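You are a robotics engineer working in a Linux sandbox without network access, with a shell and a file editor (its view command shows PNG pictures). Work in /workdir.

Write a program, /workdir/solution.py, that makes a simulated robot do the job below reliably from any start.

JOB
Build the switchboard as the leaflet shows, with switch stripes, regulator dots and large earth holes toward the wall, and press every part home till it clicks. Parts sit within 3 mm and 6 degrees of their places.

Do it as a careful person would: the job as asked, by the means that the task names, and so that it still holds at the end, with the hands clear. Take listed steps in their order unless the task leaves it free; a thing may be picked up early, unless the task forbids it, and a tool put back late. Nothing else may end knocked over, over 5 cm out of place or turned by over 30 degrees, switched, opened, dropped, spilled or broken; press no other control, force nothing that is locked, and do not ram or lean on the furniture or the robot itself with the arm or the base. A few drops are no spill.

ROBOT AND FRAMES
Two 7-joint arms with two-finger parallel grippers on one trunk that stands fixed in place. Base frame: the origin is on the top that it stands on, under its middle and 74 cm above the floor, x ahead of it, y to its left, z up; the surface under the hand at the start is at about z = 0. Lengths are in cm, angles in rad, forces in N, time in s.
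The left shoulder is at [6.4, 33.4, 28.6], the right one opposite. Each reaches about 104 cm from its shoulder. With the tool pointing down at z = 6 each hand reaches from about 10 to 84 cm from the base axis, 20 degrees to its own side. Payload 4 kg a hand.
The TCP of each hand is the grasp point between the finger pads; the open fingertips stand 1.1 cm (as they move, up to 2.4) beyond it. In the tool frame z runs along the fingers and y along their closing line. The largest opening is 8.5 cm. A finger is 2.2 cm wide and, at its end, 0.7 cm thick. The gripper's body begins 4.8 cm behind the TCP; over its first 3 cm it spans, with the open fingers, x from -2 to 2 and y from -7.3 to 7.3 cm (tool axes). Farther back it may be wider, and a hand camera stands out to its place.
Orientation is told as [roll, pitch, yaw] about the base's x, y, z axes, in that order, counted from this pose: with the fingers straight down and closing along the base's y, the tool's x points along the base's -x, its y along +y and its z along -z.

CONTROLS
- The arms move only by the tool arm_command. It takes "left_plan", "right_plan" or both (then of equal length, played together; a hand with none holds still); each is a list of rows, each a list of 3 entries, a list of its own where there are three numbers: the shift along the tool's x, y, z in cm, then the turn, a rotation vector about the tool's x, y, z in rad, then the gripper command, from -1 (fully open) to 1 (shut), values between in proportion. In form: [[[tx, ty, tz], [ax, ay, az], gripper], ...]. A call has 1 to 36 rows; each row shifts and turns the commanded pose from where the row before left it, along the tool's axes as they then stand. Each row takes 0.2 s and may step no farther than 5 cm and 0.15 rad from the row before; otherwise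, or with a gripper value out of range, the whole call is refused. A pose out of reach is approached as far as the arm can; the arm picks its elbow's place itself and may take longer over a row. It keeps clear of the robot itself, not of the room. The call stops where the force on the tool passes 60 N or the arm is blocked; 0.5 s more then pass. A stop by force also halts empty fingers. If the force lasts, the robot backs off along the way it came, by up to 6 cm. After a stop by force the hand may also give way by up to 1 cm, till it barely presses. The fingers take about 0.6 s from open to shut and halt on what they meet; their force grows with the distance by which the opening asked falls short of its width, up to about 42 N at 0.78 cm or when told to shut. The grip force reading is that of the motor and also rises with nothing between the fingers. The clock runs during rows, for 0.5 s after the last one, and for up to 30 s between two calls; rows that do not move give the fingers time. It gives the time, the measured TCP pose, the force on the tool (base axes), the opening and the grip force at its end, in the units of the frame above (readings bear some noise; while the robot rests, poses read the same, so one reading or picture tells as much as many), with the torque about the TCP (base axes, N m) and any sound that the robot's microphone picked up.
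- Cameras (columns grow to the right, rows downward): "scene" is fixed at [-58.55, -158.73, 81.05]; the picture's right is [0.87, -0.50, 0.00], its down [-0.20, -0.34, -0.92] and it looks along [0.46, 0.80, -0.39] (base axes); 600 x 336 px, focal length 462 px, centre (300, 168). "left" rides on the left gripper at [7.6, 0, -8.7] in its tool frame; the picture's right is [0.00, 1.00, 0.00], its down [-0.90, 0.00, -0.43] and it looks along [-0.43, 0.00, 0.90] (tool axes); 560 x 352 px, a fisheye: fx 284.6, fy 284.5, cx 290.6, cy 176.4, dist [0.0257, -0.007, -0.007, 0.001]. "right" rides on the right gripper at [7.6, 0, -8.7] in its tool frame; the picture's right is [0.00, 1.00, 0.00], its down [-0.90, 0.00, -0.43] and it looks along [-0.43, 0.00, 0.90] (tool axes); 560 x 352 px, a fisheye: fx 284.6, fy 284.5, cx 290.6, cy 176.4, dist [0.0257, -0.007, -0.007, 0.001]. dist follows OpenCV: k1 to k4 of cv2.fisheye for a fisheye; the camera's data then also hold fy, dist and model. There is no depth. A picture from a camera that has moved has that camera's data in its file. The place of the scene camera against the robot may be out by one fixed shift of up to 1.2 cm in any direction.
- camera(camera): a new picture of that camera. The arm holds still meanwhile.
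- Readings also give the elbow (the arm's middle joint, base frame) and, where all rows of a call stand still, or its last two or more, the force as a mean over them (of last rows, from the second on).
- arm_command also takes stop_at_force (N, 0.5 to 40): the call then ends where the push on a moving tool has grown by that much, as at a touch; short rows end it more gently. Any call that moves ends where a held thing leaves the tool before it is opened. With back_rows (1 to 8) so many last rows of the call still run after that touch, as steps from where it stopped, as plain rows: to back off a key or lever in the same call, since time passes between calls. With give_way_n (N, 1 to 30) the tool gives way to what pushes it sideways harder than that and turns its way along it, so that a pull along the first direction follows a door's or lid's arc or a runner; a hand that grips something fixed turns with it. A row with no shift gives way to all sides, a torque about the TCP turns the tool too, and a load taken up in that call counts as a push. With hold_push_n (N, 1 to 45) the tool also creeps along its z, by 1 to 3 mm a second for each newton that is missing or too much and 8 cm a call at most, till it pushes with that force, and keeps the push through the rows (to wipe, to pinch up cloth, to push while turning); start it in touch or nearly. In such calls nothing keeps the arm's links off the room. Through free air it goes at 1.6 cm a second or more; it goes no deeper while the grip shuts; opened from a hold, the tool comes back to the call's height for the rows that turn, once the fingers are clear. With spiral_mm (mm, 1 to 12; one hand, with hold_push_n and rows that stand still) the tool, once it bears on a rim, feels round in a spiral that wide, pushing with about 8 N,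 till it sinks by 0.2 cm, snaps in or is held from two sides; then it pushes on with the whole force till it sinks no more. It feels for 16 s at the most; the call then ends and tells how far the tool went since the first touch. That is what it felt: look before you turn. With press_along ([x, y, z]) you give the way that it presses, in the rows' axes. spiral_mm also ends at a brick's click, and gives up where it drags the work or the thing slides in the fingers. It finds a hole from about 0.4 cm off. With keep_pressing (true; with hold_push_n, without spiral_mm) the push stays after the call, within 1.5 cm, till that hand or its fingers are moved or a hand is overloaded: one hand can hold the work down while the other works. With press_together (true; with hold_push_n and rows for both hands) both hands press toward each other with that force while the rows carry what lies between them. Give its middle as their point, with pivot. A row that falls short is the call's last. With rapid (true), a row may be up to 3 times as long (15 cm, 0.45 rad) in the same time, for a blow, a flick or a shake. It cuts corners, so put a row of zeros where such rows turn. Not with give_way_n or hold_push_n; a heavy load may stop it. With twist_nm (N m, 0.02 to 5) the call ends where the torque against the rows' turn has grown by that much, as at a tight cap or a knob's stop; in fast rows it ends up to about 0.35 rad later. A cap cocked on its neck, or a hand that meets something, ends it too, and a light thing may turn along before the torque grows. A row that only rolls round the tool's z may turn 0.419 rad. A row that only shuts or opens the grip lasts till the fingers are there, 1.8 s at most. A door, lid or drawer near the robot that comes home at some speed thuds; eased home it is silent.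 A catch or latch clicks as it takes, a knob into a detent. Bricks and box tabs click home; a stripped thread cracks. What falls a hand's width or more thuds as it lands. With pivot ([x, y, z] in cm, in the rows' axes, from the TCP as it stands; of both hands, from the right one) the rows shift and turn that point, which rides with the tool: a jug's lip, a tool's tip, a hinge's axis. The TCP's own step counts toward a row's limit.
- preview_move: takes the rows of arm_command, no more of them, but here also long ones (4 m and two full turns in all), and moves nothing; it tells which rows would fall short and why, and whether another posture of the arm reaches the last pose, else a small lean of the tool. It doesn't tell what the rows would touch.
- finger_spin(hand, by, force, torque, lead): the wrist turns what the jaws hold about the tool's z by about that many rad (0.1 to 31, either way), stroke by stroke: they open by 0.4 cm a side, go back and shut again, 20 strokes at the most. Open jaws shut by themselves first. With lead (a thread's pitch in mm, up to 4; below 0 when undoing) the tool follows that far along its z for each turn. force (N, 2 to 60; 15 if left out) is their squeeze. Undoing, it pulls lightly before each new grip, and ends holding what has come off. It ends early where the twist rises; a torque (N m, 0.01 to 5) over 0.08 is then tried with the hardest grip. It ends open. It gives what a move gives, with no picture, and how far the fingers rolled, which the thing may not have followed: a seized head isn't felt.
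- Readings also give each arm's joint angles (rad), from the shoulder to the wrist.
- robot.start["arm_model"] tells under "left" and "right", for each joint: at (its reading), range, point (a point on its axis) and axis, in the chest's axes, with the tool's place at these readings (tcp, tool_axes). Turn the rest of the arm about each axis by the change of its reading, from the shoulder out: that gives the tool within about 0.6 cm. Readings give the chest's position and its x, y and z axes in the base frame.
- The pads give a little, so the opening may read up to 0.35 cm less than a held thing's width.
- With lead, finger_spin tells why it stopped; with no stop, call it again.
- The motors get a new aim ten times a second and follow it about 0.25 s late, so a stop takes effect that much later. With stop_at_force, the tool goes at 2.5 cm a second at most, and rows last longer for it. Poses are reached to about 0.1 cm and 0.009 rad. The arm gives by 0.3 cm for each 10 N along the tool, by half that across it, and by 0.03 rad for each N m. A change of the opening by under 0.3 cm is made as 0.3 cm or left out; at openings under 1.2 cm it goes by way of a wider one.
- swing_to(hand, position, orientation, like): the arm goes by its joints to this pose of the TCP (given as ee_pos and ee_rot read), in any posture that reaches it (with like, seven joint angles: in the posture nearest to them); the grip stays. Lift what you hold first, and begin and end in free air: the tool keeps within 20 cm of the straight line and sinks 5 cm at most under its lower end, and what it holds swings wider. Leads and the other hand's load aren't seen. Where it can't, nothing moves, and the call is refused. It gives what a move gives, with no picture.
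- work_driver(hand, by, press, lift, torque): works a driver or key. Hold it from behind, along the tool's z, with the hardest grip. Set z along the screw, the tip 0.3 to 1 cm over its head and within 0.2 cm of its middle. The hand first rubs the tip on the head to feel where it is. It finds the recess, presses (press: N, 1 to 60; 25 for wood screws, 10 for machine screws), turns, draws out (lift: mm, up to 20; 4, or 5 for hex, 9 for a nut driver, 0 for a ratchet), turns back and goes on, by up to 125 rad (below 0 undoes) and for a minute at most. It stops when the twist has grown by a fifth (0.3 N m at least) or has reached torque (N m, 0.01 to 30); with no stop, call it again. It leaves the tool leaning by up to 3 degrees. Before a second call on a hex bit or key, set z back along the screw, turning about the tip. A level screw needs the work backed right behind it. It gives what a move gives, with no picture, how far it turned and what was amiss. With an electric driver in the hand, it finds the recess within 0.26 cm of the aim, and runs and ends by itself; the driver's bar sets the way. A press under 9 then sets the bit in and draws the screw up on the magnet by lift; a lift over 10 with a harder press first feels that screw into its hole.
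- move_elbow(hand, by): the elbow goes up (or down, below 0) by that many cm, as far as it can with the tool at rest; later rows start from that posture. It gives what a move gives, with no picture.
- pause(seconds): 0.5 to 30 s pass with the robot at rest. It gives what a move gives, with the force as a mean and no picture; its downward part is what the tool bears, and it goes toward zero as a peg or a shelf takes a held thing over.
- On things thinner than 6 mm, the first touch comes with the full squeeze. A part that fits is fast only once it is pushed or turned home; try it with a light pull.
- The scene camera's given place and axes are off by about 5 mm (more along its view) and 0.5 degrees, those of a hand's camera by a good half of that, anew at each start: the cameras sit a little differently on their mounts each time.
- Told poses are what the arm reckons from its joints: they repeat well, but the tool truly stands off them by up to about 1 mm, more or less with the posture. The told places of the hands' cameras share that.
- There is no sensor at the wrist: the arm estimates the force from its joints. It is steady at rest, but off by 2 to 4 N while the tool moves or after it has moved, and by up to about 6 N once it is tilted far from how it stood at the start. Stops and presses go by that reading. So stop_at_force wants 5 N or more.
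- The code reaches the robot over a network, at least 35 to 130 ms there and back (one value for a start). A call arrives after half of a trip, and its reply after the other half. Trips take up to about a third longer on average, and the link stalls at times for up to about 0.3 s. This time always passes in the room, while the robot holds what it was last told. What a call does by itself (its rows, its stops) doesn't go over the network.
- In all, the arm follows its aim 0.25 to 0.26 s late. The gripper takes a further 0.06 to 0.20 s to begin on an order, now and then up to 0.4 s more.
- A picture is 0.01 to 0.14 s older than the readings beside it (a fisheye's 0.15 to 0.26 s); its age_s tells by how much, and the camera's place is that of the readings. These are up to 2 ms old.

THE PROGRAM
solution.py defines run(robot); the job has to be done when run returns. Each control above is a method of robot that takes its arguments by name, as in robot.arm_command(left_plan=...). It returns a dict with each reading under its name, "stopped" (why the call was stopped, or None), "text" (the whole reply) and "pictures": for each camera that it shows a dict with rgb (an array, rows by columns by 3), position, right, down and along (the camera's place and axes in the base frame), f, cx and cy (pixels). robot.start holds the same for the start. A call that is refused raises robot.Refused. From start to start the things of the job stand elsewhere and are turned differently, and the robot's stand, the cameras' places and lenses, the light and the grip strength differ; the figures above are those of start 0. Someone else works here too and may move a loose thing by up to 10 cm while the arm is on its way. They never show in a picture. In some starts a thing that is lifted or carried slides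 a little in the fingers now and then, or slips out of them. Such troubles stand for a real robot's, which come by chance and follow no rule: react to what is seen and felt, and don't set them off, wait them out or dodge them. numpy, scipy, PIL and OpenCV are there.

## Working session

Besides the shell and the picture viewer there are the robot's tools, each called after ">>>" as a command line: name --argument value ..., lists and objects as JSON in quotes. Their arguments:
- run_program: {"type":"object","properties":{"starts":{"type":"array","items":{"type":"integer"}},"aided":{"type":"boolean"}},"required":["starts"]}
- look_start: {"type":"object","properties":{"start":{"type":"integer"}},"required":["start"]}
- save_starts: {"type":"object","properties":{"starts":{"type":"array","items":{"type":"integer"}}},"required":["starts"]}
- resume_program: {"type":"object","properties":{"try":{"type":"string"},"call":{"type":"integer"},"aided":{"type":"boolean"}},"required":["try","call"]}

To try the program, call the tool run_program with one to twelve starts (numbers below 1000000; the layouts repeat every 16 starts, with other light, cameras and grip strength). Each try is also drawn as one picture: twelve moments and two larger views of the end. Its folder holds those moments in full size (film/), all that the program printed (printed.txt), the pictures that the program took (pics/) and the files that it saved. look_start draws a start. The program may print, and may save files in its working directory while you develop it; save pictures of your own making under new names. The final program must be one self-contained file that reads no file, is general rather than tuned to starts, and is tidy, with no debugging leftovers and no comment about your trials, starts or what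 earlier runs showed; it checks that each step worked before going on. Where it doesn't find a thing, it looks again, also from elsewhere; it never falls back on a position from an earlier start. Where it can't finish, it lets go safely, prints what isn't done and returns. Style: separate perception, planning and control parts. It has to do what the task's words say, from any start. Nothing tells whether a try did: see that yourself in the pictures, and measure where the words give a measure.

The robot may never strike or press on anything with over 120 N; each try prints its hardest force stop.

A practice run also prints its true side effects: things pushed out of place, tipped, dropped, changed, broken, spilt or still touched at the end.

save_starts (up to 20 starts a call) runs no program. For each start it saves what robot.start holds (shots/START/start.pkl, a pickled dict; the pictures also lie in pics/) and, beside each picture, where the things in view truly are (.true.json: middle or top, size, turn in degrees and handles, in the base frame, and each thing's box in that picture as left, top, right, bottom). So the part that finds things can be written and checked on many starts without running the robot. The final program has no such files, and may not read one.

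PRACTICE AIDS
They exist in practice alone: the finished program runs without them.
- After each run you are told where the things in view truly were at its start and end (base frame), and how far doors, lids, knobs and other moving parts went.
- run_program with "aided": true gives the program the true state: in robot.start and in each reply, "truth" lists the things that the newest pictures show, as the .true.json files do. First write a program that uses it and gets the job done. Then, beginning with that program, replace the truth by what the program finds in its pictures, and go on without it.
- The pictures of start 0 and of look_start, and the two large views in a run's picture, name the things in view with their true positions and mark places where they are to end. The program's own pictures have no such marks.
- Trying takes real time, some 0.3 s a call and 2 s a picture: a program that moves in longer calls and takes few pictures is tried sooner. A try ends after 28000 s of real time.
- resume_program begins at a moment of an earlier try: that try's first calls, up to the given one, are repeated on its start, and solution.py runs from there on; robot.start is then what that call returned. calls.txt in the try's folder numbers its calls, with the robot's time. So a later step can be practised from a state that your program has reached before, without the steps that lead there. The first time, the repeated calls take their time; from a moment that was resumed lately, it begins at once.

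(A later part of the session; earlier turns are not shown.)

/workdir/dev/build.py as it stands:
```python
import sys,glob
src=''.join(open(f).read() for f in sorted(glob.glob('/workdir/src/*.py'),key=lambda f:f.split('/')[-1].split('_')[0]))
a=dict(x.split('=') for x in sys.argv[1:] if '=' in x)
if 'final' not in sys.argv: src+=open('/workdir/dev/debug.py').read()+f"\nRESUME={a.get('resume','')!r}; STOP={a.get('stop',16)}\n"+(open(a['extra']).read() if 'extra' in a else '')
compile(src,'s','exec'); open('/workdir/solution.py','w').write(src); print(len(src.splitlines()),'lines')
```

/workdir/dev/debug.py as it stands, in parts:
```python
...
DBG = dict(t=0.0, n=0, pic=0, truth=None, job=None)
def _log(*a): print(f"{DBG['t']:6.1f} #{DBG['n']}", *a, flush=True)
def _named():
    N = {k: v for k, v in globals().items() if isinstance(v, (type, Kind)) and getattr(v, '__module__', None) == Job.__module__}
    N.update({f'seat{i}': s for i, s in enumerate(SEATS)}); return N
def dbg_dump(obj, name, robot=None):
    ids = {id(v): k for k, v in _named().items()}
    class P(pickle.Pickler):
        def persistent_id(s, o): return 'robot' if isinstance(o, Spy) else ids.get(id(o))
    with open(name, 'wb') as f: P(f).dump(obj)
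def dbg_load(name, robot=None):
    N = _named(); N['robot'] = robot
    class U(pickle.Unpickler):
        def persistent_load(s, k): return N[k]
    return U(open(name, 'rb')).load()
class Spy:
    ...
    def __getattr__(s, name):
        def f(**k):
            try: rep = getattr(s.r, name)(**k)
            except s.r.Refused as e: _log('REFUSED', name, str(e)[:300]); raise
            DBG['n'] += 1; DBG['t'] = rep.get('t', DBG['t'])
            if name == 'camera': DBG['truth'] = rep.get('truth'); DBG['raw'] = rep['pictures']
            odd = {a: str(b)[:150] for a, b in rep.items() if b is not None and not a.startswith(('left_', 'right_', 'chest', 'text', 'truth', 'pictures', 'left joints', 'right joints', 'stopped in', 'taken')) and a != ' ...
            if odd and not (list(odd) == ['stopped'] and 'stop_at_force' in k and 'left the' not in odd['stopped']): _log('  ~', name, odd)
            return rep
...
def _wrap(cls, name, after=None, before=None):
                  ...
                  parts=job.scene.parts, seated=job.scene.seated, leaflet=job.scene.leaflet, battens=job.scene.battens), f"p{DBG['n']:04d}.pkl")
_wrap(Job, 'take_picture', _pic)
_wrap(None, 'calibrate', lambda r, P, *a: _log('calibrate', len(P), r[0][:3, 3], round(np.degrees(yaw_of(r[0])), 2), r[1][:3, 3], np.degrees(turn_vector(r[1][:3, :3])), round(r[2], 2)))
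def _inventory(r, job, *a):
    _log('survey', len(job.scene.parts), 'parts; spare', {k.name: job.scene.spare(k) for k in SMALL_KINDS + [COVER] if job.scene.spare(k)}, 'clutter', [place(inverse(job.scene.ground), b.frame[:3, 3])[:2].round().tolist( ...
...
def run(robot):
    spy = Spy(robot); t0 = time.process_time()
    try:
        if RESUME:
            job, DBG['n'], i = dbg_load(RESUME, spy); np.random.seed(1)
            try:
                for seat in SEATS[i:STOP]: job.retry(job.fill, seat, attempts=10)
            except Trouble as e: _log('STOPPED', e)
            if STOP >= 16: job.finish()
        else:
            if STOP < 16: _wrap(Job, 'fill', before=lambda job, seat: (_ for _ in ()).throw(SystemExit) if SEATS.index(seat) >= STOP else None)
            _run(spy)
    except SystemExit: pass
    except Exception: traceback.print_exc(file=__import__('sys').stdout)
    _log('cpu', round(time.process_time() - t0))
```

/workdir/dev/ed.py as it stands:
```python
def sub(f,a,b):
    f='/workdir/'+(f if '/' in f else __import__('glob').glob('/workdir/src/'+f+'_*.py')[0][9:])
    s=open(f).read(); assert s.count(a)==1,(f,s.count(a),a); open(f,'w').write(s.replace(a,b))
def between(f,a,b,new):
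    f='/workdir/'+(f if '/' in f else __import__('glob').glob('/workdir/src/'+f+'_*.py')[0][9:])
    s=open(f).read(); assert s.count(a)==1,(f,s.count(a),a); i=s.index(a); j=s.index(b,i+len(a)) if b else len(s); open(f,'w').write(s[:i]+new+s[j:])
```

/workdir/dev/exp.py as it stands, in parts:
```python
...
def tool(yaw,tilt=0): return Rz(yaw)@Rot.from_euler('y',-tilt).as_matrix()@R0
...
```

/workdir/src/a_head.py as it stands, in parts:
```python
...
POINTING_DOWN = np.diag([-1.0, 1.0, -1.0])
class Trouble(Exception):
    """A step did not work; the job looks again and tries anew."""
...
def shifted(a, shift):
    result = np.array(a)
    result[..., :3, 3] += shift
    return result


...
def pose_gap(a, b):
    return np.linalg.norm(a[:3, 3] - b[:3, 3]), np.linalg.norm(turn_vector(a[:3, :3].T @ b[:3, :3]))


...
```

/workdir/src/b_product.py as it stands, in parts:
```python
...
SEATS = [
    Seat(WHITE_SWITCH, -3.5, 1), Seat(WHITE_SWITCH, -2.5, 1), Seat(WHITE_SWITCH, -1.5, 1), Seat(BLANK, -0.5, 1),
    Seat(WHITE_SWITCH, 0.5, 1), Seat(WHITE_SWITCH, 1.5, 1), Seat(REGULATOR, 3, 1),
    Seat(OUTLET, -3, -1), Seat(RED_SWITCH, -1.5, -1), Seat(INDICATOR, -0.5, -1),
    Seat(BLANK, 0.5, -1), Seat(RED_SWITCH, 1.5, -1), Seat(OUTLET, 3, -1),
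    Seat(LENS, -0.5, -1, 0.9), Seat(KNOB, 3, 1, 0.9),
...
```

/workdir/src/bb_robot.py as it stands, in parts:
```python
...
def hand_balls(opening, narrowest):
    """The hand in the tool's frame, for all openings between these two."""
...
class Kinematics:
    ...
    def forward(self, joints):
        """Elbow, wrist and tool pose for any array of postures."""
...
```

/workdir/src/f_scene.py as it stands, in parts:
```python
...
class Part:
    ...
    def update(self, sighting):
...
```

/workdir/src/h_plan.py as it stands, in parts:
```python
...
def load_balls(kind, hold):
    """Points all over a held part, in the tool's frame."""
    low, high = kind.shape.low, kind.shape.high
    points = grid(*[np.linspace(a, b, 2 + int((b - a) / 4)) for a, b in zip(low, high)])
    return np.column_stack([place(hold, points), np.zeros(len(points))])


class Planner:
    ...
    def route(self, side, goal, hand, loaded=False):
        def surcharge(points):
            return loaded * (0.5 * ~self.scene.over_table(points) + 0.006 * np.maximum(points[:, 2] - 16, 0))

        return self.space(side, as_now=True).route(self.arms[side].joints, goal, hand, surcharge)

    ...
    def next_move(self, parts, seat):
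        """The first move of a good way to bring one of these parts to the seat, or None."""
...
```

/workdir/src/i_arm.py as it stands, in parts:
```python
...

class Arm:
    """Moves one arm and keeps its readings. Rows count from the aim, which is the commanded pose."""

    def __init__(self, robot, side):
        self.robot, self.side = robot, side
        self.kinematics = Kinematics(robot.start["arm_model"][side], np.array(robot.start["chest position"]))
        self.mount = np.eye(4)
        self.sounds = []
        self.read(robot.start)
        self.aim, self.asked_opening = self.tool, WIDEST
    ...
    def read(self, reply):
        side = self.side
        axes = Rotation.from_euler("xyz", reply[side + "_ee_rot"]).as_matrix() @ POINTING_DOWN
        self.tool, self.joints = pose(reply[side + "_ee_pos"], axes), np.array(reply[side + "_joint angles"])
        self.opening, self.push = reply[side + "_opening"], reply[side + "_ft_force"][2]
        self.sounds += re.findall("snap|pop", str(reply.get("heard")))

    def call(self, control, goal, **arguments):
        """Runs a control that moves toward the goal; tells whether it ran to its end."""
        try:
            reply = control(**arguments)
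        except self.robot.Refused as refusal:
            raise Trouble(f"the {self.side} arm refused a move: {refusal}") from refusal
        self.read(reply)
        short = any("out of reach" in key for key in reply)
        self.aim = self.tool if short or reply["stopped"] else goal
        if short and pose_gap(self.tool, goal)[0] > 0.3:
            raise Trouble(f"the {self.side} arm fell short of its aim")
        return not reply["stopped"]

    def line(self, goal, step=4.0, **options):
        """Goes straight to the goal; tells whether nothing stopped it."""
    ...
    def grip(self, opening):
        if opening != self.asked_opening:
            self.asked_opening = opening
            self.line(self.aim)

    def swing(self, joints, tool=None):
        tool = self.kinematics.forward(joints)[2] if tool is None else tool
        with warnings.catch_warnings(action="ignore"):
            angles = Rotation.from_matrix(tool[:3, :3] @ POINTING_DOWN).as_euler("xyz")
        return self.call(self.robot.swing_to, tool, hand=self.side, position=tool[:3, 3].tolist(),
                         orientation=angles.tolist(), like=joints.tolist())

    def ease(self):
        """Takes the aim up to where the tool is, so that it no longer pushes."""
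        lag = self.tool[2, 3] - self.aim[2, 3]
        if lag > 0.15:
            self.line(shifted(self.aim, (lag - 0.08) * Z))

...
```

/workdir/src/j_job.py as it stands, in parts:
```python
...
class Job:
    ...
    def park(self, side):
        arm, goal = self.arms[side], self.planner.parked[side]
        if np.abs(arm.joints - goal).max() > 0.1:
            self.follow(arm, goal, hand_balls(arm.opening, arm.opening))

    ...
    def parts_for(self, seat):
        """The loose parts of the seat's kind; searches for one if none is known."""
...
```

>>> run_program --starts '[0,1]' --aided true

```text
start 0: the program ran to its end; ended at 372 s after 223 calls; force stops 0; side effects: none; picture: runs/011_start0/film.png
truly, at the start (base frame, cm): white switch module middle [24.9, 14.3, 1.1], turned -51.0 degrees; white switch module middle [0.3, -8.8, 1.1], turned -97.0 degrees; white switch module middle [17.9, 4.2, 1.1], turned 98.0 degrees; grey blank module middle [10.5, 11.1, 1.1], turned -9.0 degrees; white switch module middle [34.6, 18.6, 1.1], turned -150.0 degrees; white switch module middle [12.1, -8.9, 1.1], turned 168.0 degrees; regulator module middle [22.3, -61.7, 2.0], turned -71.0 degrees; outlet module middle [16.6, -42.6, 1.5], turned 133.0 degrees; red switch module middle [36.7, 29.9, 1.1], turned 78.0 degrees; indicator module middle [49.3, 23.9, 1.1], turned -10.0 degrees; grey blank module middle [12.8, -19.8, 1.1], turned 64.0 degrees; red switch module middle [11.1, 24.9, 1.1], turned 143.0 degrees; outlet module middle [14.8, -57.0, 1.5], turned 33.0 degrees; regulator grip middle [32.1, 3.6, 0.8], turned 74.0 degrees; orange lens middle [15.7, 32.3, 0.7], turned 74.0 degrees; switchboard cover middle [37.0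, -49.5, 2.0], turned -89.0 degrees
truly, at the end (base frame, cm): white switch module middle [24.9, 14.3, 1.1], turned -51.0 degrees; white switch module middle [0.3, -8.8, 1.1], turned -97.0 degrees; white switch module middle [33.8, -9.2, 4.9], turned -90.0 degrees; grey blank module middle [10.5, 11.1, 1.1], turned -9.0 degrees; white switch module middle [33.8, -6.9, 4.9], turned -90.0 degrees; white switch module middle [33.8, -11.5, 4.9], turned -90.0 degrees; regulator module middle [22.3, -61.7, 2.0], turned -71.0 degrees; outlet module middle [16.6, -42.6, 1.5], turned 133.0 degrees; indicator module middle [49.3, 23.9, 1.1], turned -10.0 degrees; grey blank module middle [12.8, -19.8, 1.1], turned 64.0 degrees; red switch module middle [11.1, 24.9, 1.1], turned 143.0 degrees; outlet module middle [14.8, -57.0, 1.5], turned 33.0 degrees; regulator grip middle [32.1, 3.6, 0.8], turned 74.0 degrees; switchboard cover middle [37.0, -49.5, 2.0], turned -89.0 degrees; switchboard leaflet middle [59.8, -7.3, 13.3], turned -92.0 degrees; cover rest middle [37.0, -49.5, 0.8], turned -89.0 degrees
.0 ok left [0.06 0.   0.25] push 6.7
 205.5 #114   feel 25 ok left [0.12 0.03 0.87] push 15.4
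 206.3 #115   ~ arm_command {'heard': 'snap'}
 206.3 #115     push 16.5 z 8.89
 210.1 #119   seated fit 0.76 off [-0.04  0.04  0.06] rot [0.2 0.2 0.4] | true white switc d=[-0.02 -0.01  0.01] yaw -90.0 tilt 0
 210.1 #119 === seat 1 white switch
 225.2 #126 take l white switch at [17.93  4.2   1.09] up 0.07 tilt -28 w 4.5/5.8 cost 59 doubt 10.2 -> [37.26 16.33] 58 | true white switc d=[-0.03  0.    0.01] yaw 98.0 tilt 86
 244.1 #133   hold fit 0.70 d [0.03 0.07 0.27] rot [0.1 8.4 0.6] | true white switc d=[-0.11 -0.17  0.06] yaw -90.0 tilt 4
 250.6 #136   feel 6 STOP left [ 0.03 -0.04  0.16] push 3.1
 260.6 #144 take l white switch at [37.27 16.04  1.68] up 1.00 tilt 0 w 4.5/5.8 cost 6 doubt 15.0 -> seat 0 | true white switc d=[-0.07 -0.04  0.02] yaw -90.0 tilt 0
 271.1 #151   hold fit 0.79 d [ 0.12  0.03 -0.06] rot [-0.  -1.9 -0.1] | true white switc d=[-0.08 -0.1  -0.08] yaw -90.0 tilt 0
 276.9 #155   feel 20.0 ok left [-0.02  0.03  0.33] push 5.4
 287.1 #163   feel 25 ok left [ 0.1  -0.02  1.05] push 18.9
 287.9 #164     push 24.7 z 9.27
 288.6 #165     push 27.1 z 9.15
 289.4 #166   ~ arm_command {'heard': 'snap'}
 289.4 #166     push 29.2 z 8.8
 293.2 #170   seated fit 0.77 off [ 0.08  0.07 -0.12] rot [0.3 0.2 0.4] | true white switc d=[-0.02 -0.01  0.01] yaw -90.0 tilt 1
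 293.2 #170 === seat 2 white switch
 306.6 #177 take l white switch at [12.16 -8.82  1.07] up 0.07 tilt -28 w 4.5/5.8 cost 76 doubt 9.0 -> [37.26 16.33] 58 | true white switc d=[-0.06 -0.08  0.03] yaw 168.0 tilt 86
 322.6 #185   hold fit 0.77 d [-0.08  0.06  0.02] rot [ 0.2 -0.1 -0. ] | true white switc d=[-0.11 -0.01  0.07] yaw -90.0 tilt 0
 328.4 #188   feel 6 ok left [ 0.04 -0.03  0.12] push 3.6
 339.5 #197 take l white switch at [37.28 16.33  1.68] up 1.00 tilt 0 w 4.5/5.8 cost 7 doubt 15.4 -> seat 0 | true white switc d=[-0.08 -0.13  0.02] yaw -90.0 tilt 0
 350.1 #204   hold fit 0.82 d [-0.06  0.05 -0.06] rot [-0.2 -2.8  0.1] | true white switc d=[-0.02 -0.07 -0.11] yaw -90.0 tilt 0
 355.6 #208   feel 20.0 ok left [ 0.   -0.02  0.4 ] push 7.4
 365.7 #216   feel 25 ok left [0.17 0.06 1.08] push 18.1
 366.5 #217     push 23.2 z 9.31
 367.3 #218     push 28.2 z 9.29
 368.1 #219   ~ arm_command {'heard': 'snap'}
 368.1 #219     push 28.1 z 8.93
 371.9 #223   seated fit 0.74 off [ 0.1   0.07 -0.1 ] rot [0.5 0.  0.3] | true white switc d=[-0.02 -0.01  0.01] yaw -90.0 tilt 0
 371.9 #223 cpu 21

start 1: the program ran to its end; ended at 157 s after 89 calls; force stops 0; side effects: board switch3 is still touched; picture: runs/011_start1/film.png
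truly, at the start (base frame, cm): white switch module middle [21.3, -6.3, 1.1], turned 180.0 degrees; white switch module middle [13.2, -19.0, 1.1], turned -69.0 degrees; white switch module middle [40.5, 1.7, 1.1], turned 41.0 degrees; grey blank module middle [22.7, -24.9, 1.1], turned -11.0 degrees; white switch module middle [7.7, 9.1, 1.1], turned -8.0 degrees; white switch module middle [4.8, -21.5, 1.1], turned 118.0 degrees; regulator module middle [44.3, -46.3, 2.0], turned 157.0 degrees; outlet module middle [53.5, -11.4, 1.5], turned 148.0 degrees; red switch module middle [10.5, 18.0, 1.1], turned -103.0 degrees; indicator module middle [26.4, 21.5, 1.1], turned 57.0 degrees; grey blank module middle [24.1, 4.6, 1.1], turned 39.0 degrees; red switch module middle [13.0, -8.8, 1.1], turned 45.0 degrees; outlet module middle [36.1, -37.3, 1.5], turned -70.0 degrees; regulator grip middle [36.1, 5.9, 0.8], turned 35.0 degrees; orange lens middle [31.3, 8.4, 0.7], turned 127.0 degrees; switchboard cover middle [63.0, -41.2, 2.0], turned -35.0 degrees
truly, at the end (base frame, cm): white switch module middle [21.3, -6.3, 1.1], turned 180.0 degrees; white switch module middle [13.2, -19.0, 1.1], turned -69.0 degrees; white switch module middle [40.5, 1.7, 8.0], turned 41.0 degrees; grey blank module middle [22.7, -24.9, 1.1], turned -11.0 degrees; white switch module middle [7.7, 9.1, 1.1], turned -8.0 degrees; white switch module middle [4.8, -21.5, 1.1], turned 118.0 degrees; regulator module middle [44.3, -46.3, 2.0], turned 157.0 degrees; outlet module middle [53.5, -11.4, 1.5], turned 148.0 degrees; red switch module middle [10.5, 18.0, 1.1], turned -103.0 degrees; indicator module middle [26.4, 21.5, 1.1], turned 57.0 degrees; grey blank module middle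 [24.1, 4.6, 1.1], turned 39.0 degrees; red switch module middle [13.0, -8.8, 1.1], turned 45.0 degrees; outlet module middle [36.1, -37.3, 1.5], turned -70.0 degrees; regulator grip middle [36.1, 5.9, 0.8], turned 35.0 degrees; orange lens middle [31.3, 8.4, 0.7], turned 127.0 degrees; switchboard cover middle [63.0, -41.2, 2.0], turned -35.0 degrees
  46.3 #29 calibrate 8 [ 38.81 -17.68   5.2 ] -45.03 [-0.06  0.32  0.46] [-0.05  0.06  0.1 ] 0.98
  57.3 #32   view l [-50.  24.  36.] 14
  67.2 #35   view l [12. -0. 35.] 14
  75.7 #38   view l [-25. -12.  35.] 16
  75.7 #38 survey 16 parts; spare {} clutter []
 131.2 #71 calibrate 8 [ 38.93 -17.7    5.2 ] -44.97 [-0.05  0.42 -0.63] [-0.04  0.09  0.04] 0.99
 131.2 #71 survey 16 parts; spare {} clutter []
 131.2 #71 survey 16 parts; spare {} clutter []
 131.2 #71 === seat 0 white switch
 146.7 #78 take r white switch at [40.6   1.81  1.08] up 0.07 tilt -28 w 4.5/5.8 cost 95 doubt 12.9 -> [ 54.09 -62.89] 58 | true white switc d=[-0.1  -0.11  0.02] yaw 41.0 tilt 86
 153.7 #82 REFUSED swing_to it found no way there; nothing moved
Trying again, since the right arm refused a move: it found no way there; nothing moved.
 155.4 #84 REFUSED swing_to it found no way there; nothing moved
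Stopped, since the right arm refused a move: it found no way there; nothing moved.
 157.1 #86 REFUSED swing_to it found no way there; nothing moved
Stopped, since the right arm refused a move: it found no way there; nothing moved.
Not fitted: white switch, white switch, white switch, blank, white switch, white switch, regulator, outlet, red switch, indicator, blank, red switch, outlet, lens, regulator grip, cover
 157.1 #86 cpu 17
```

```bash
cd /workdir && python - <<'EOF'
exec(open('dev/ed.py').read())
sub('dev/debug.py','''def _log(*a): print(f"{DBG['t']:6.1f} #{DBG['n']}", *a, flush=True)''','''import builtins
def _log(*a):
    with open('log.txt', 'a') as f: builtins.print(f"{DBG['t']:6.1f} #{DBG['n']}", *a, file=f)
def print(*a):
    _log('!!', *a); builtins.print(f"#{DBG['n']}", str(a[0])[:110])''')
sub('dev/debug.py','''_log('REFUSED', name, str(e)[:300]); raise''','''_log('REFUSED', name, str(e)[:300], str(k)[:600]); dbg_dump(DBG['job'], f"r{DBG['n']:04d}.pkl"); raise''')
sub('dev/debug.py','''_wrap(Job, 'take_picture', _pic)''','''_wrap(Job, 'take_picture', _pic)
_wrap(Job, 'retry', before=lambda job, *a, **k: DBG.update(job=job))
_wrap(Job, 'get_clear', before=lambda job: dbg_dump(job, f"t{DBG['n']:04d}.pkl"))''')
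sub('dev/debug.py','''    except Exception: traceback.print_exc(file=__import__('sys').stdout)''','''    except Exception: _log(traceback.format_exc()); builtins.print(traceback.format_exc()[-700:])''')
EOF
sed -n 1,22p runs/011_start0/printed.txt | cut -c1-200; sed -n 70,90p runs/011_start1/calls.txt; ls runs/011_start1/
cat > /tmp/t.py <<'EOF'
exec(open('/workdir/dev/lib.py').read())
import glob as G
def dl(path):
    N=_named(); N['robot']=None
    class U(pickle.Unpickler):
        def persistent_load(s,k): return N[k]
    return U(open(path,'rb')).load()
job=dl('runs/011_start1/s0071.pkl')[0]
pl=job.planner
m=pl.next_move(job.parts_for(SEATS[0]),SEATS[0]); print(m.pick.side,m.pick.joints,m.goal.station.joints,m.goal.target[:3,3])
pl.arms['right'].joints=m.pick.joints; print(pl.arms['left'].joints, pl.parked)
r=pl.route('right',m.goal.station.joints,np.concatenate([hand_balls(4.5,4.5),load_balls(m.part.kind,m.grasp.hold)]),True)
K=pl.arms['right'].kinematics; a=m.pick.joints
for b in r:
    print(b); e,w,t=K.forward(np.linspace(a,b,9)); print(np.hstack([t[:,:3,3],e,w]).round(0)); a=b
print(K.limits)
EOF
python /tmp/t.py
```

```text
  46.5 #29 calibrate 8 [ 30.07 -14.94   5.2 ] -89.98 [ 0.   -0.01  0.4 ] [-0.05  0.12  0.06] 0.99
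  54.8 #32   view l [-25.   0.  36.] 14
  68.0 #36   view l [25.  0. 36.] 16
  68.0 #36 survey 16 parts; spare {} clutter []
 122.6 #67 calibrate 8 [ 29.94 -14.97   5.2 ] -90.54 [0.25 0.16 0.38] [-0.08 -0.1  -0.05] 0.99
 122.6 #67 survey 16 parts; spare {} clutter []
 122.6 #67 survey 16 parts; spare {} clutter []
 122.6 #67 === seat 0 white switch
 144.8 #76 take l white switch at [34.69 18.67  1.1 ] up 0.07 tilt -28 w 4.5/5.8 cost 43 doubt 8.5 -> [37.29 14.34] 58 | true white switc d=[-0.09 -0.07  0.  ] yaw -150.0 tilt 86
 162.1 #83   hold fit 0.79 d [-0.02  0.11  0.05] rot [ 0.1 -0.1 -0.2] | true white switc d=[-0.16 -0.04 -0.01] yaw -90.0 tilt 0
 168.6 #86   feel 6 STOP left [ 0.02 -0.09  0.21] push 2.6
 179.6 #95 take l white switch at [37.26 14.24  1.69] up 1.00 tilt 0 w 4.5/5.8 cost 4 doubt 16.1 -> seat 0 | true white switc d=[-0.06 -0.04  0.01] yaw -90.0 tilt 0
 189.9 #102   hold fit 0.81 d [-0.02  0.07 -0.04] rot [-0.5 -2.   0.2] | true white switc d=[-0.1  -0.12 -0.02] yaw -90.0 tilt 0
 195.6 #106   feel 20.0 ok left [0.06 0.   0.25] push 6.7
 205.5 #114   feel 25 ok left [0.12 0.03 0.87] push 15.4
 206.3 #115   ~ arm_command {'heard': 'snap'}
 206.3 #115     push 16.5 z 8.89
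 210.1 #119   seated fit 0.76 off [-0.04  0.04  0.06] rot [0.2 0.2 0.4] | true white switc d=[-0.02 -0.01  0.01] yaw -90.0 tilt 0
 210.1 #119 === seat 1 white switch
 225.2 #126 take l white switch at [17.93  4.2   1.09] up 0.07 tilt -28 w 4.5/5.8 cost 59 doubt 10.2 -> [37.26 16.33] 58 | true white switc d=[-0.03  0.    0.01] yaw 98.0 tilt 86
 244.1 #133   hold fit 0.70 d [0.03 0.07 0.27] rot [0.1 8.4 0.6] | true white switc d=[-0.11 -0.17  0.06] yaw -90.0 tilt 4
 250.6 #136   feel 6 STOP left [ 0.03 -0.04  0.16] push 3.1
70 130.1 s camera
71 131.2 s arm_command
72 136.8 s swing_to
73 138.0 s arm_command
74 143.0 s swing_to
75 144.1 s pause
76 144.1 s camera
77 145.9 s swing_to
78 146.7 s arm_command
79 150.0 s arm_command
80 151.7 s arm_command
81 152.9 s arm_command
82 153.7 s swing_to
83 154.6 s arm_command
84 155.4 s swing_to
85 156.3 s arm_command
86 157.1 s swing_to
calls.txt
film
film.png
p0004.pkl
p0007.pkl
p0011.pkl
p0014.pkl
p0018.pkl
p0021.pkl
p0025.pkl
p0028.pkl
p0032.pkl
p0035.pkl
p0038.pkl
p0043.pkl
p0046.pkl
p0051.pkl
p0054.pkl
p0059.pkl
p0062.pkl
p0067.pkl
p0070.pkl
p0076.pkl
pics
printed.txt
s0071.pkl
solution.py
right [ 0.48  0.52 -0.45  2.19 -1.49 -0.26 -1.68] [-1.    0.81 -0.    2.17  1.1  -0.93 -0.17] [ 54.09 -62.89   0.  ]
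[-1.66 -0.06  0.13  1.26  0.01  1.9  -0.01] {'left': array([-1.8 , -0.05,  0.  ,  1.25,  0.  ,  1.9 ,  0.  ]), 'right': array([-1.2 , -0.05, -0.  ,  1.25, -0.  ,  1.9 , -0.  ])}
[-0.26  0.66 -0.23  2.18 -0.2  -0.6  -0.93]
[[ 40.   1.  11.  25. -25.  65.  29.  -9.  38.]
 [ 45.  -4.  11.  26. -26.  65.  32. -11.  38.]
 [ 50.  -8.  11.  27. -28.  64.  34. -14.  37.]
 [ 54. -14.  11.  29. -30.  64.  36. -17.  36.]
 [ 57. -19.  11.  29. -32.  64.  38. -21.  35.]
 [ 60. -24.  12.  30. -34.  63.  39. -25.  35.]
 [ 62. -29.  12.  30. -36.  63.  40. -28.  34.]
 [ 64. -34.  13.  31. -38.  62.  41. -32.  33.]
 [ 65. -39.  13.  31. -41.  62.  41. -36.  32.]]
[-1.    0.81 -0.    2.17  1.1  -0.93 -0.17]
[[ 65. -39.  13.  31. -41.  62.  41. -36.  32.]
 [ 65. -44.  13.  30. -43.  61.  40. -40.  32.]
 [ 64. -48.  13.  30. -46.  61.  39. -44.  31.]
 [ 64. -52.  13.  29. -48.  60.  38. -48.  30.]
 [ 62. -55.  13.  28. -51.  60.  36. -51.  29.]
 [ 60. -58.  12.  27. -53.  59.  34. -55.  29.]
 [ 58. -60.  12.  25. -55.  59.  31. -58.  28.]
 [ 55. -62.  11.  23. -57.  58.  28. -61.  27.]
 [ 51. -63.  10.  21. -59.  58.  25. -63.  27.]]
[[-3.05 -2.2  -3.05  0.03 -3.05 -2.04 -3.05]
 [ 3.05  2.2   3.05  2.53  3.05  2.04  3.05]]
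```

```bash
cd /workdir && cat > /tmp/x.py <<'EOF'
def run(robot):
    import builtins; P=builtins.print
    job=dbg_load('/workdir/runs/011_start1/s0071.pkl',robot)[0]
    arm=job.arms['right']; arm.read(robot.pause(seconds=0.5)); arm.aim=arm.tool; arm.asked_opening=0
    P(arm.joints, arm.tool[:3,3])
    a=arm.joints.copy(); K=arm.kinematics
    def t(q,tag):
        try: arm.swing(q); P(tag,'ok',q,arm.joints,arm.tool[:3,3]); return True
        except Trouble as e: P(tag,'refused',q,K.forward(q)[2][:3,3]); return False
    g=np.array([-1.,0.81,-0.,2.17,1.1,-0.93,-0.17])
    for s in (0.5,0.25,0.1,0.03):
        if t(a+s*(g-a),s): t(a,'back')
    for up in (3,6,12):
        arm.line(shifted(K.forward(a)[2],up*Z)); b=arm.joints.copy(); P('up',up,b)
        for s in (0.5,):
            if t(a+s*(g-a),s): t(b,'back')
            q=a+s*(g-a); q[1]-=up/60
            if t(q,'hi'): t(b,'back')
EOF
python dev/build.py extra=/tmp/x.py
```

```text
2257 lines
```

>>> resume_program --try "011_start1" --call 82

```text
start 1: the program ran to its end; ended at 174 s after 17 calls; force stops 0; side effects: board switch3 is still touched; picture: runs/012_start1/film.png
truly, at the start (base frame, cm): white switch module middle [21.3, -6.3, 1.1], turned 180.0 degrees; white switch module middle [13.2, -19.0, 1.1], turned -69.0 degrees; white switch module middle [40.5, 1.7, 1.1], turned 41.0 degrees; grey blank module middle [22.7, -24.9, 1.1], turned -11.0 degrees; white switch module middle [7.7, 9.1, 1.1], turned -8.0 degrees; white switch module middle [4.8, -21.5, 1.1], turned 118.0 degrees; regulator module middle [44.3, -46.3, 2.0], turned 157.0 degrees; outlet module middle [53.5, -11.4, 1.5], turned 148.0 degrees; red switch module middle [10.5, 18.0,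 1.1], turned -103.0 degrees; indicator module middle [26.4, 21.5, 1.1], turned 57.0 degrees; grey blank module middle [24.1, 4.6, 1.1], turned 39.0 degrees; red switch module middle [13.0, -8.8, 1.1], turned 45.0 degrees; outlet module middle [36.1, -37.3, 1.5], turned -70.0 degrees; regulator grip middle [36.1, 5.9, 0.8], turned 35.0 degrees; orange lens middle [31.3, 8.4, 0.7], turned 127.0 degrees; switchboard cover middle [63.0, -41.2, 2.0], turned -35.0 degrees
truly, at the end (base frame, cm): white switch module middle [21.3, -6.3, 1.1], turned 180.0 degrees; white switch module middle [13.2, -19.0, 1.1], turned -69.0 degrees; white switch module middle [40.4, 1.7, 19.8], turned 40.0 degrees; grey blank module middle [22.7, -24.9, 1.1], turned -11.0 degrees; white switch module middle [7.7, 9.1, 1.1], turned -8.0 degrees; white switch module middle [4.8, -21.5, 1.1], turned 118.0 degrees; regulator module middle [44.3, -46.3, 2.0], turned 157.0 degrees; outlet module middle [53.5, -11.4, 1.5], turned 148.0 degrees; red switch module middle [10.5, 18.0, 1.1], turned -103.0 degrees; indicator module middle [26.4, 21.5, 1.1], turned 57.0 degrees; grey blank module middle [24.1, 4.6, 1.1], turned 39.0 degrees; red switch module middle [13.0, -8.8, 1.1], turned 45.0 degrees; outlet module middle [36.1, -37.3, 1.5], turned -70.0 degrees; regulator grip middle [36.1, 5.9, 0.8], turned 35.0 degrees; orange lens middle [31.3, 8.4, 0.7], turned 127.0 degrees; switchboard cover middle [63.0, -41.2, 2.0], turned -35.0 degrees
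[ 0.57  0.5  -0.32  2.19 -1.48 -0.2  -1.71] [39.72  0.99 10.87]
0.5 refused [-0.21  0.65 -0.16  2.18 -0.19 -0.56 -0.94] [ 64.13 -39.42  12.32]
0.25 ok [ 0.18  0.57 -0.24  2.19 -0.84 -0.38 -1.33] [ 0.18  0.57 -0.23  2.19 -0.81 -0.37 -1.35] [ 56.93 -19.12  10.82]
back ok [ 0.57  0.5  -0.32  2.19 -1.48 -0.2  -1.71] [ 0.59  0.49 -0.3   2.19 -1.49 -0.18 -1.71] [39.59  1.03 10.9 ]
0.1 ok [ 0.42  0.53 -0.29  2.19 -1.22 -0.27 -1.56] [ 0.42  0.53 -0.28  2.19 -1.24 -0.27 -1.54] [47.67 -6.56 10.49]
back ok [ 0.57  0.5  -0.32  2.19 -1.48 -0.2  -1.71] [ 0.57  0.5  -0.33  2.19 -1.5  -0.2  -1.7 ] [39.61  1.07 10.9 ]
0.03 ok [ 0.53  0.51 -0.31  2.19 -1.4  -0.22 -1.67] [ 0.54  0.5  -0.3   2.19 -1.39 -0.21 -1.68] [42.2  -1.17 10.65]
back ok [ 0.57  0.5  -0.32  2.19 -1.48 -0.2  -1.71] [ 0.58  0.49 -0.31  2.19 -1.49 -0.19 -1.7 ] [39.69  0.97 10.86]
up 3 [ 0.43  0.45 -0.5   2.15 -1.88 -0.28 -1.3 ]
0.5 refused [-0.21  0.65 -0.16  2.18 -0.19 -0.56 -0.94] [ 64.13 -39.42  12.32]
hi refused [-0.21  0.6  -0.16  2.18 -0.19 -0.56 -0.94] [ 64.86 -39.57  15.25]
up 6 [ 0.27  0.43 -0.72  2.11 -2.06 -0.39 -1.11]
0.5 refused [-0.21  0.65 -0.16  2.18 -0.19 -0.56 -0.94] [ 64.13 -39.42  12.32]
hi refused [-0.21  0.55 -0.16  2.18 -0.19 -0.56 -0.94] [ 65.44 -39.7   18.21]
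up 12 [ 0.06  0.36 -0.97  2.01 -2.35 -0.56 -0.81]
0.5 refused [-0.21  0.65 -0.16  2.18 -0.19 -0.56 -0.94] [ 64.13 -39.42  12.32]
hi refused [-0.21  0.45 -0.16  2.18 -0.19 -0.56 -0.94] [ 66.16 -39.86  24.2 ]
```

```bash
cd /workdir && cat > /tmp/x.py <<'EOF'
def run(robot):
    import builtins; P=builtins.print
    job=dbg_load('/workdir/runs/011_start1/s0071.pkl',robot)[0]
    arm=job.arms['right']; arm.read(robot.pause(seconds=0.5)); arm.aim=arm.tool; arm.asked_opening=0
    a=arm.joints.copy(); K=arm.kinematics
    def t(q,tag):
        try: arm.swing(q); P(tag,'ok',arm.joints-q,arm.tool[:3,3]); return True
        except Trouble as e: P(tag,'refused',K.forward(q)[2][:3,3]); return False
    g=np.array([-1.,0.81,-0.,2.17,1.1,-0.93,-0.17])
    for s in (0.45,0.4,0.35,0.3):
        if t(a+s*(g-a),s): break
    for s in (0.35,0.4,0.45,0.5,0.6,0.7,0.85,1,0.5,0,0.1,0.2):
        t(a+s*(g-a),s)
EOF
python dev/build.py extra=/tmp/x.py
```

```text
2252 lines
```

>>> resume_program --try "011_start1" --call 82

```text
start 1: the program ran to its end; ended at 159 s after 17 calls; force stops 0; side effects: board switch3 is still touched; picture: runs/013_start1/film.png
truly, at the start (base frame, cm): white switch module middle [21.3, -6.3, 1.1], turned 180.0 degrees; white switch module middle [13.2, -19.0, 1.1], turned -69.0 degrees; white switch module middle [40.5, 1.7, 1.1], turned 41.0 degrees; grey blank module middle [22.7, -24.9, 1.1], turned -11.0 degrees; white switch module middle [7.7, 9.1, 1.1], turned -8.0 degrees; white switch module middle [4.8, -21.5, 1.1], turned 118.0 degrees; regulator module middle [44.3, -46.3, 2.0], turned 157.0 degrees; outlet module middle [53.5, -11.4, 1.5], turned 148.0 degrees; red switch module middle [10.5, 18.0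, 1.1], turned -103.0 degrees; indicator module middle [26.4, 21.5, 1.1], turned 57.0 degrees; grey blank module middle [24.1, 4.6, 1.1], turned 39.0 degrees; red switch module middle [13.0, -8.8, 1.1], turned 45.0 degrees; outlet module middle [36.1, -37.3, 1.5], turned -70.0 degrees; regulator grip middle [36.1, 5.9, 0.8], turned 35.0 degrees; orange lens middle [31.3, 8.4, 0.7], turned 127.0 degrees; switchboard cover middle [63.0, -41.2, 2.0], turned -35.0 degrees
truly, at the end (base frame, cm): white switch module middle [21.3, -6.3, 1.1], turned 180.0 degrees; white switch module middle [13.2, -19.0, 1.1], turned -69.0 degrees; white switch module middle [55.9, -14.8, 8.0], turned 129.0 degrees; grey blank module middle [22.7, -24.9, 1.1], turned -11.0 degrees; white switch module middle [7.7, 9.1, 1.1], turned -8.0 degrees; white switch module middle [4.8, -21.5, 1.1], turned 118.0 degrees; regulator module middle [44.3, -46.3, 2.0], turned 157.0 degrees; outlet module middle [53.5, -11.4, 1.5], turned 148.0 degrees; red switch module middle [10.5, 18.0, 1.1], turned -103.0 degrees; indicator module middle [26.4, 21.5, 1.1], turned 57.0 degrees; grey blank module middle [24.1, 4.6, 1.1], turned 39.0 degrees; red switch module middle [13.0, -8.8, 1.1], turned 45.0 degrees; outlet module middle [36.1, -37.3, 1.5], turned -70.0 degrees; regulator grip middle [36.1, 5.9, 0.8], turned 35.0 degrees; switchboard cover middle [63.0, -41.2, 2.0], turned -35.0 degrees; switchboard leaflet middle [59.4, 6.3, 13.3], turned -47.0 degrees
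0.45 refused [ 63.5  -35.6   12.07]
0.4 refused [ 62.47 -31.62  11.77]
0.35 refused [ 61.03 -27.51  11.44]
0.3 refused [ 59.18 -23.31  11.13]
0.35 refused [ 61.03 -27.51  11.44]
0.4 refused [ 62.47 -31.62  11.77]
0.45 refused [ 63.5  -35.6   12.07]
0.5 refused [ 64.13 -39.42  12.32]
0.6 refused [ 64.25 -46.42  12.61]
0.7 refused [ 62.92 -52.41  12.52]
0.85 refused [ 58.47 -59.13  11.64]
1 refused [ 51.49 -62.76  10.12]
0.5 refused [ 64.13 -39.42  12.32]
0 ok [0. 0. 0. 0. 0. 0. 0.] [39.72  0.99 10.87]
0.1 ok [ 0.01 -0.    0.01 -0.   -0.01  0.01  0.01] [47.67 -6.56 10.5 ]
0.2 ok [-0.    0.    0.   -0.    0.01  0.   -0.01] [ 54.29 -14.84  10.6 ]
```

```bash
cd /workdir && cat > /tmp/x.py <<'EOF'
def run(robot):
    import builtins; P=builtins.print
    job=dbg_load('/workdir/runs/011_start1/s0071.pkl',robot)[0]
    arm=job.arms['right']; arm.read(robot.pause(seconds=0.5)); arm.aim=arm.tool; arm.asked_opening=0
    a=arm.joints.copy(); K=arm.kinematics
    def t(q,tag):
        T=K.forward(q)[2]
        try: arm.swing(q); P(tag,'ok',T[2,:3]); return True
        except Trouble as e: P(tag,'refused',T[2,:3])
    g=np.array([-1.,0.81,-0.,2.17,1.1,-0.93,-0.17])
    for s in (0.25,0.3,0.4,0.5,0.7,1,0.5,0.7,0.4,0.2,0):
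        t(a+s*(g-a),s)
    arm.grip(8.5)
    for s in (0.5,0,0.3,0.7,0): t(a+s*(g-a),s)
EOF
python dev/build.py extra=/tmp/x.py
```

```text
2253 lines
```

>>> resume_program --try "011_start1" --call 82

```text
start 1: the program ran to its end; ended at 207 s after 18 calls; force stops 0; side effects: none; picture: runs/014_start1/film.png
truly, at the start (base frame, cm): white switch module middle [21.3, -6.3, 1.1], turned 180.0 degrees; white switch module middle [13.2, -19.0, 1.1], turned -69.0 degrees; white switch module middle [40.5, 1.7, 1.1], turned 41.0 degrees; grey blank module middle [22.7, -24.9, 1.1], turned -11.0 degrees; white switch module middle [7.7, 9.1, 1.1], turned -8.0 degrees; white switch module middle [4.8, -21.5, 1.1], turned 118.0 degrees; regulator module middle [44.3, -46.3, 2.0], turned 157.0 degrees; outlet module middle [53.5, -11.4, 1.5], turned 148.0 degrees; red switch module middle [10.5, 18.0, 1.1], turned -103.0 degrees; indicator module middle [26.4, 21.5, 1.1], turned 57.0 degrees; grey blank module middle [24.1, 4.6, 1.1], turned 39.0 degrees; red switch module middle [13.0, -8.8, 1.1], turned 45.0 degrees; outlet module middle [36.1, -37.3, 1.5], turned -70.0 degrees; regulator grip middle [36.1, 5.9, 0.8], turned 35.0 degrees; orange lens middle [31.3, 8.4, 0.7], turned 127.0 degrees; switchboard cover middle [63.0, -41.2, 2.0], turned -35.0 degrees
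truly, at the end (base frame, cm): white switch module middle [21.3, -6.3, 1.1], turned 180.0 degrees; white switch module middle [13.2, -19.0, 1.1], turned -69.0 degrees; white switch module middle [38.0, 0.1, 1.1], turned 49.0 degrees; grey blank module middle [22.7, -24.9, 1.1], turned -11.0 degrees; white switch module middle [7.7, 9.1, 1.1], turned -8.0 degrees; white switch module middle [4.8, -21.5, 1.1], turned 118.0 degrees; regulator module middle [44.3, -46.3, 2.0], turned 157.0 degrees; outlet module middle [53.5, -11.4, 1.5], turned 148.0 degrees; red switch module middle [10.5, 18.0, 1.1], turned -103.0 degrees; indicator module middle [26.4, 21.5, 1.1], turned 57.0 degrees; grey blank module middle [24.1, 4.6, 1.1], turned 39.0 degrees; red switch module middle [13.0, -8.8, 1.1], turned 45.0 degrees; outlet module middle [36.1, -37.3, 1.5], turned -70.0 degrees; regulator grip middle [36.1, 5.9, 0.8], turned 35.0 degrees; orange lens middle [31.3, 8.4, 0.7], turned 127.0 degrees; switchboard cover middle [63.0, -41.2, 2.0], turned -35.0 degrees
0.25 ok [-0.24 -0.56 -0.79]
0.3 ok [-0.14 -0.63 -0.76]
0.4 ok [ 0.09 -0.7  -0.7 ]
0.5 ok [ 0.31 -0.69 -0.65]
0.7 ok [ 0.68 -0.47 -0.57]
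1 ok [ 0.85  0.   -0.53]
0.5 ok [ 0.31 -0.69 -0.65]
0.7 ok [ 0.68 -0.47 -0.57]
0.4 ok [ 0.09 -0.7  -0.7 ]
0.2 ok [-0.33 -0.48 -0.82]
0 ok [-0.47  0.   -0.88]
0.5 ok [ 0.31 -0.69 -0.65]
0 ok [-0.47  0.   -0.88]
0.3 ok [-0.14 -0.63 -0.76]
0.7 ok [ 0.68 -0.47 -0.57]
0 ok [-0.47  0.   -0.88]
```

```bash
cd /workdir && python - <<'EOF'
exec(open('dev/ed.py').read())
between('i','    def swing(','    def ease','''    def swing(self, joints, tool=None, splits=3):
        """Goes by the joints; where the robot will not do that in one piece, in shorter ones or in a line."""
        tool = self.kinematics.forward(joints)[2] if tool is None else tool
        with warnings.catch_warnings(action="ignore"):
            angles = Rotation.from_matrix(tool[:3, :3] @ POINTING_DOWN).as_euler("xyz")
        try:
            return self.call(self.robot.swing_to, tool, hand=self.side, position=tool[:3, 3].tolist(),
                             orientation=angles.tolist(), like=joints.tolist())
        except Refusal:
            if splits == 0:
                return self.line(tool)
            return self.swing((self.joints + joints) / 2, None, splits - 1) and self.swing(joints, tool, splits - 1)

''')
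sub('i','''raise Trouble(f"the {self.side} arm refused''','''raise Refusal(f"the {self.side} arm refused''')
sub('i','''class Arm:
''','''class Refusal(Trouble):
    """The robot would not begin a move."""


class Arm:
''')
sub('j','if np.abs(arm.joints - goal).max() > 0.1:','if pose_gap(arm.tool, arm.kinematics.forward(goal)[2])[0] > 1.5:')
sub('dev/debug.py','''_log('REFUSED', name, str(e)[:300], str(k)[:600]); dbg_dump(DBG['job'], f"r{DBG['n']:04d}.pkl"); raise''','''_log('REFUSED', name, str(e)[:100], np.array(k.get('like', []))); raise''')
EOF
python dev/build.py
```

```text
2249 lines
```

>>> run_program --starts '[0,1]' --aided true

```text
start 0: the program ran to its end; ended at 342 s after 193 calls; force stops 0; side effects: board switch1 is still touched; picture: runs/015_start0/film.png
truly, at the start (base frame, cm): white switch module middle [24.9, 14.3, 1.1], turned -51.0 degrees; white switch module middle [0.3, -8.8, 1.1], turned -97.0 degrees; white switch module middle [17.9, 4.2, 1.1], turned 98.0 degrees; grey blank module middle [10.5, 11.1, 1.1], turned -9.0 degrees; white switch module middle [34.6, 18.6, 1.1], turned -150.0 degrees; white switch module middle [12.1, -8.9, 1.1], turned 168.0 degrees; regulator module middle [22.3, -61.7, 2.0], turned -71.0 degrees; outlet module middle [16.6, -42.6, 1.5], turned 133.0 degrees; red switch module middle [36.7, 29.9, 1.1], turned 78.0 degrees; indicator module middle [49.3, 23.9, 1.1], turned -10.0 degrees; grey blank module middle [12.8, -19.8, 1.1], turned 64.0 degrees; red switch module middle [11.1, 24.9, 1.1], turned 143.0 degrees; outlet module middle [14.8, -57.0, 1.5], turned 33.0 degrees; regulator grip middle [32.1, 3.6, 0.8], turned 74.0 degrees; orange lens middle [15.7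, 32.3, 0.7], turned 74.0 degrees; switchboard cover middle [37.0, -49.5, 2.0], turned -89.0 degrees
truly, at the end (base frame, cm): white switch module middle [35.3, 14.4, 8.0], turned -93.0 degrees; white switch module middle [0.3, -8.8, 1.1], turned -97.0 degrees; white switch module middle [33.8, -9.2, 4.9], turned -90.0 degrees; grey blank module middle [10.5, 11.1, 1.1], turned -9.0 degrees; white switch module middle [33.8, -6.9, 4.9], turned -90.0 degrees; white switch module middle [38.6, 11.3, 1.1], turned -49.0 degrees; regulator module middle [22.3, -61.7, 2.0], turned -71.0 degrees; outlet module middle [16.6, -42.6, 1.5], turned 133.0 degrees; red switch module middle [36.7, 29.9, 1.1], turned 78.0 degrees; indicator module middle [49.3, 23.9, 1.1], turned -10.0 degrees; grey blank module middle [12.8, -19.8, 1.1], turned 64.0 degrees; red switch module middle [11.1, 24.9, 1.1], turned 143.0 degrees; outlet module middle [14.8, -57.0, 1.5], turned 33.0 degrees; regulator grip middle [32.1, 3.6, 0.8], turned 74.0 degrees; orange lens middle [15.7, 32.3, 0.7], turned 74.0 degrees; switchboard cover middle [37.0, -49.5, 2.0], turned -89.0 degrees
#179 Trying again, since the white switch slipped out of the fingers.
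#191 Trying again, since there is no room to set the white switch down.
#192 Stopped, since there is no room to set the white switch down.
#193 Stopped, since there is no room to set the white switch down.
#193 Not fitted: white switch, blank, white switch, white switch, regulator, outlet, red switch, indicator, blank,

start 1: the program ran to its end; ended at 469 s after 273 calls; force stops 0; side effects: board switch5 is still touched; picture: runs/015_start1/film.png
truly, at the start (base frame, cm): white switch module middle [21.3, -6.3, 1.1], turned 180.0 degrees; white switch module middle [13.2, -19.0, 1.1], turned -69.0 degrees; white switch module middle [40.5, 1.7, 1.1], turned 41.0 degrees; grey blank module middle [22.7, -24.9, 1.1], turned -11.0 degrees; white switch module middle [7.7, 9.1, 1.1], turned -8.0 degrees; white switch module middle [4.8, -21.5, 1.1], turned 118.0 degrees; regulator module middle [44.3, -46.3, 2.0], turned 157.0 degrees; outlet module middle [53.5, -11.4, 1.5], turned 148.0 degrees; red switch module middle [10.5, 18.0, 1.1], turned -103.0 degrees; indicator module middle [26.4, 21.5, 1.1], turned 57.0 degrees; grey blank module middle [24.1, 4.6, 1.1], turned 39.0 degrees; red switch module middle [13.0, -8.8, 1.1], turned 45.0 degrees; outlet module middle [36.1, -37.3, 1.5], turned -70.0 degrees; regulator grip middle [36.1, 5.9, 0.8], turned 35.0 degrees; orange lens middle [31.3, 8.4, 0.7], turned 127.0 degrees; switchboard cover middle [63.0, -41.2, 2.0], turned -35.0 degrees
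truly, at the end (base frame, cm): white switch module middle [39.1, -12.6, 4.9], turned -45.0 degrees; white switch module middle [37.5, -10.9, 4.9], turned -45.0 degrees; white switch module middle [35.9, -9.3, 4.9], turned -45.0 degrees; grey blank module middle [40.7, -14.2, 4.7], turned -45.0 degrees; white switch module middle [7.7, 9.1, 1.1], turned -8.0 degrees; white switch module middle [15.4, -22.5, 8.1], turned 148.0 degrees; regulator module middle [44.3, -46.3, 2.0], turned 157.0 degrees; outlet module middle [53.5, -11.4, 1.5], turned 148.0 degrees; red switch module middle [10.5, 18.0, 1.1], turned -103.0 degrees; indicator module middle [26.4, 21.5, 1.1], turned 57.0 degrees; grey blank module middle [19.9, 12.3, 1.1], turned 37.0 degrees; red switch module middle [13.0, -8.8, 1.1], turned 45.0 degrees; outlet module middle [36.1, -37.3, 1.5], turned -70.0 degrees; regulator grip middle [36.1, 5.9, 0.8], turned 35.0 degrees; switchboard cover middle [63.0, -41.2, 2.0], turned -35.0 degrees
#269 Trying again, since there is no room to set the white switch down.
#270 Stopped, since there is no room to set the white switch down.
#271 Stopped, since there is no room to set the white switch down.
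#271 Not fitted: white switch, white switch, regulator, outlet, red switch, indicator, blank, red switch, outlet, l
```

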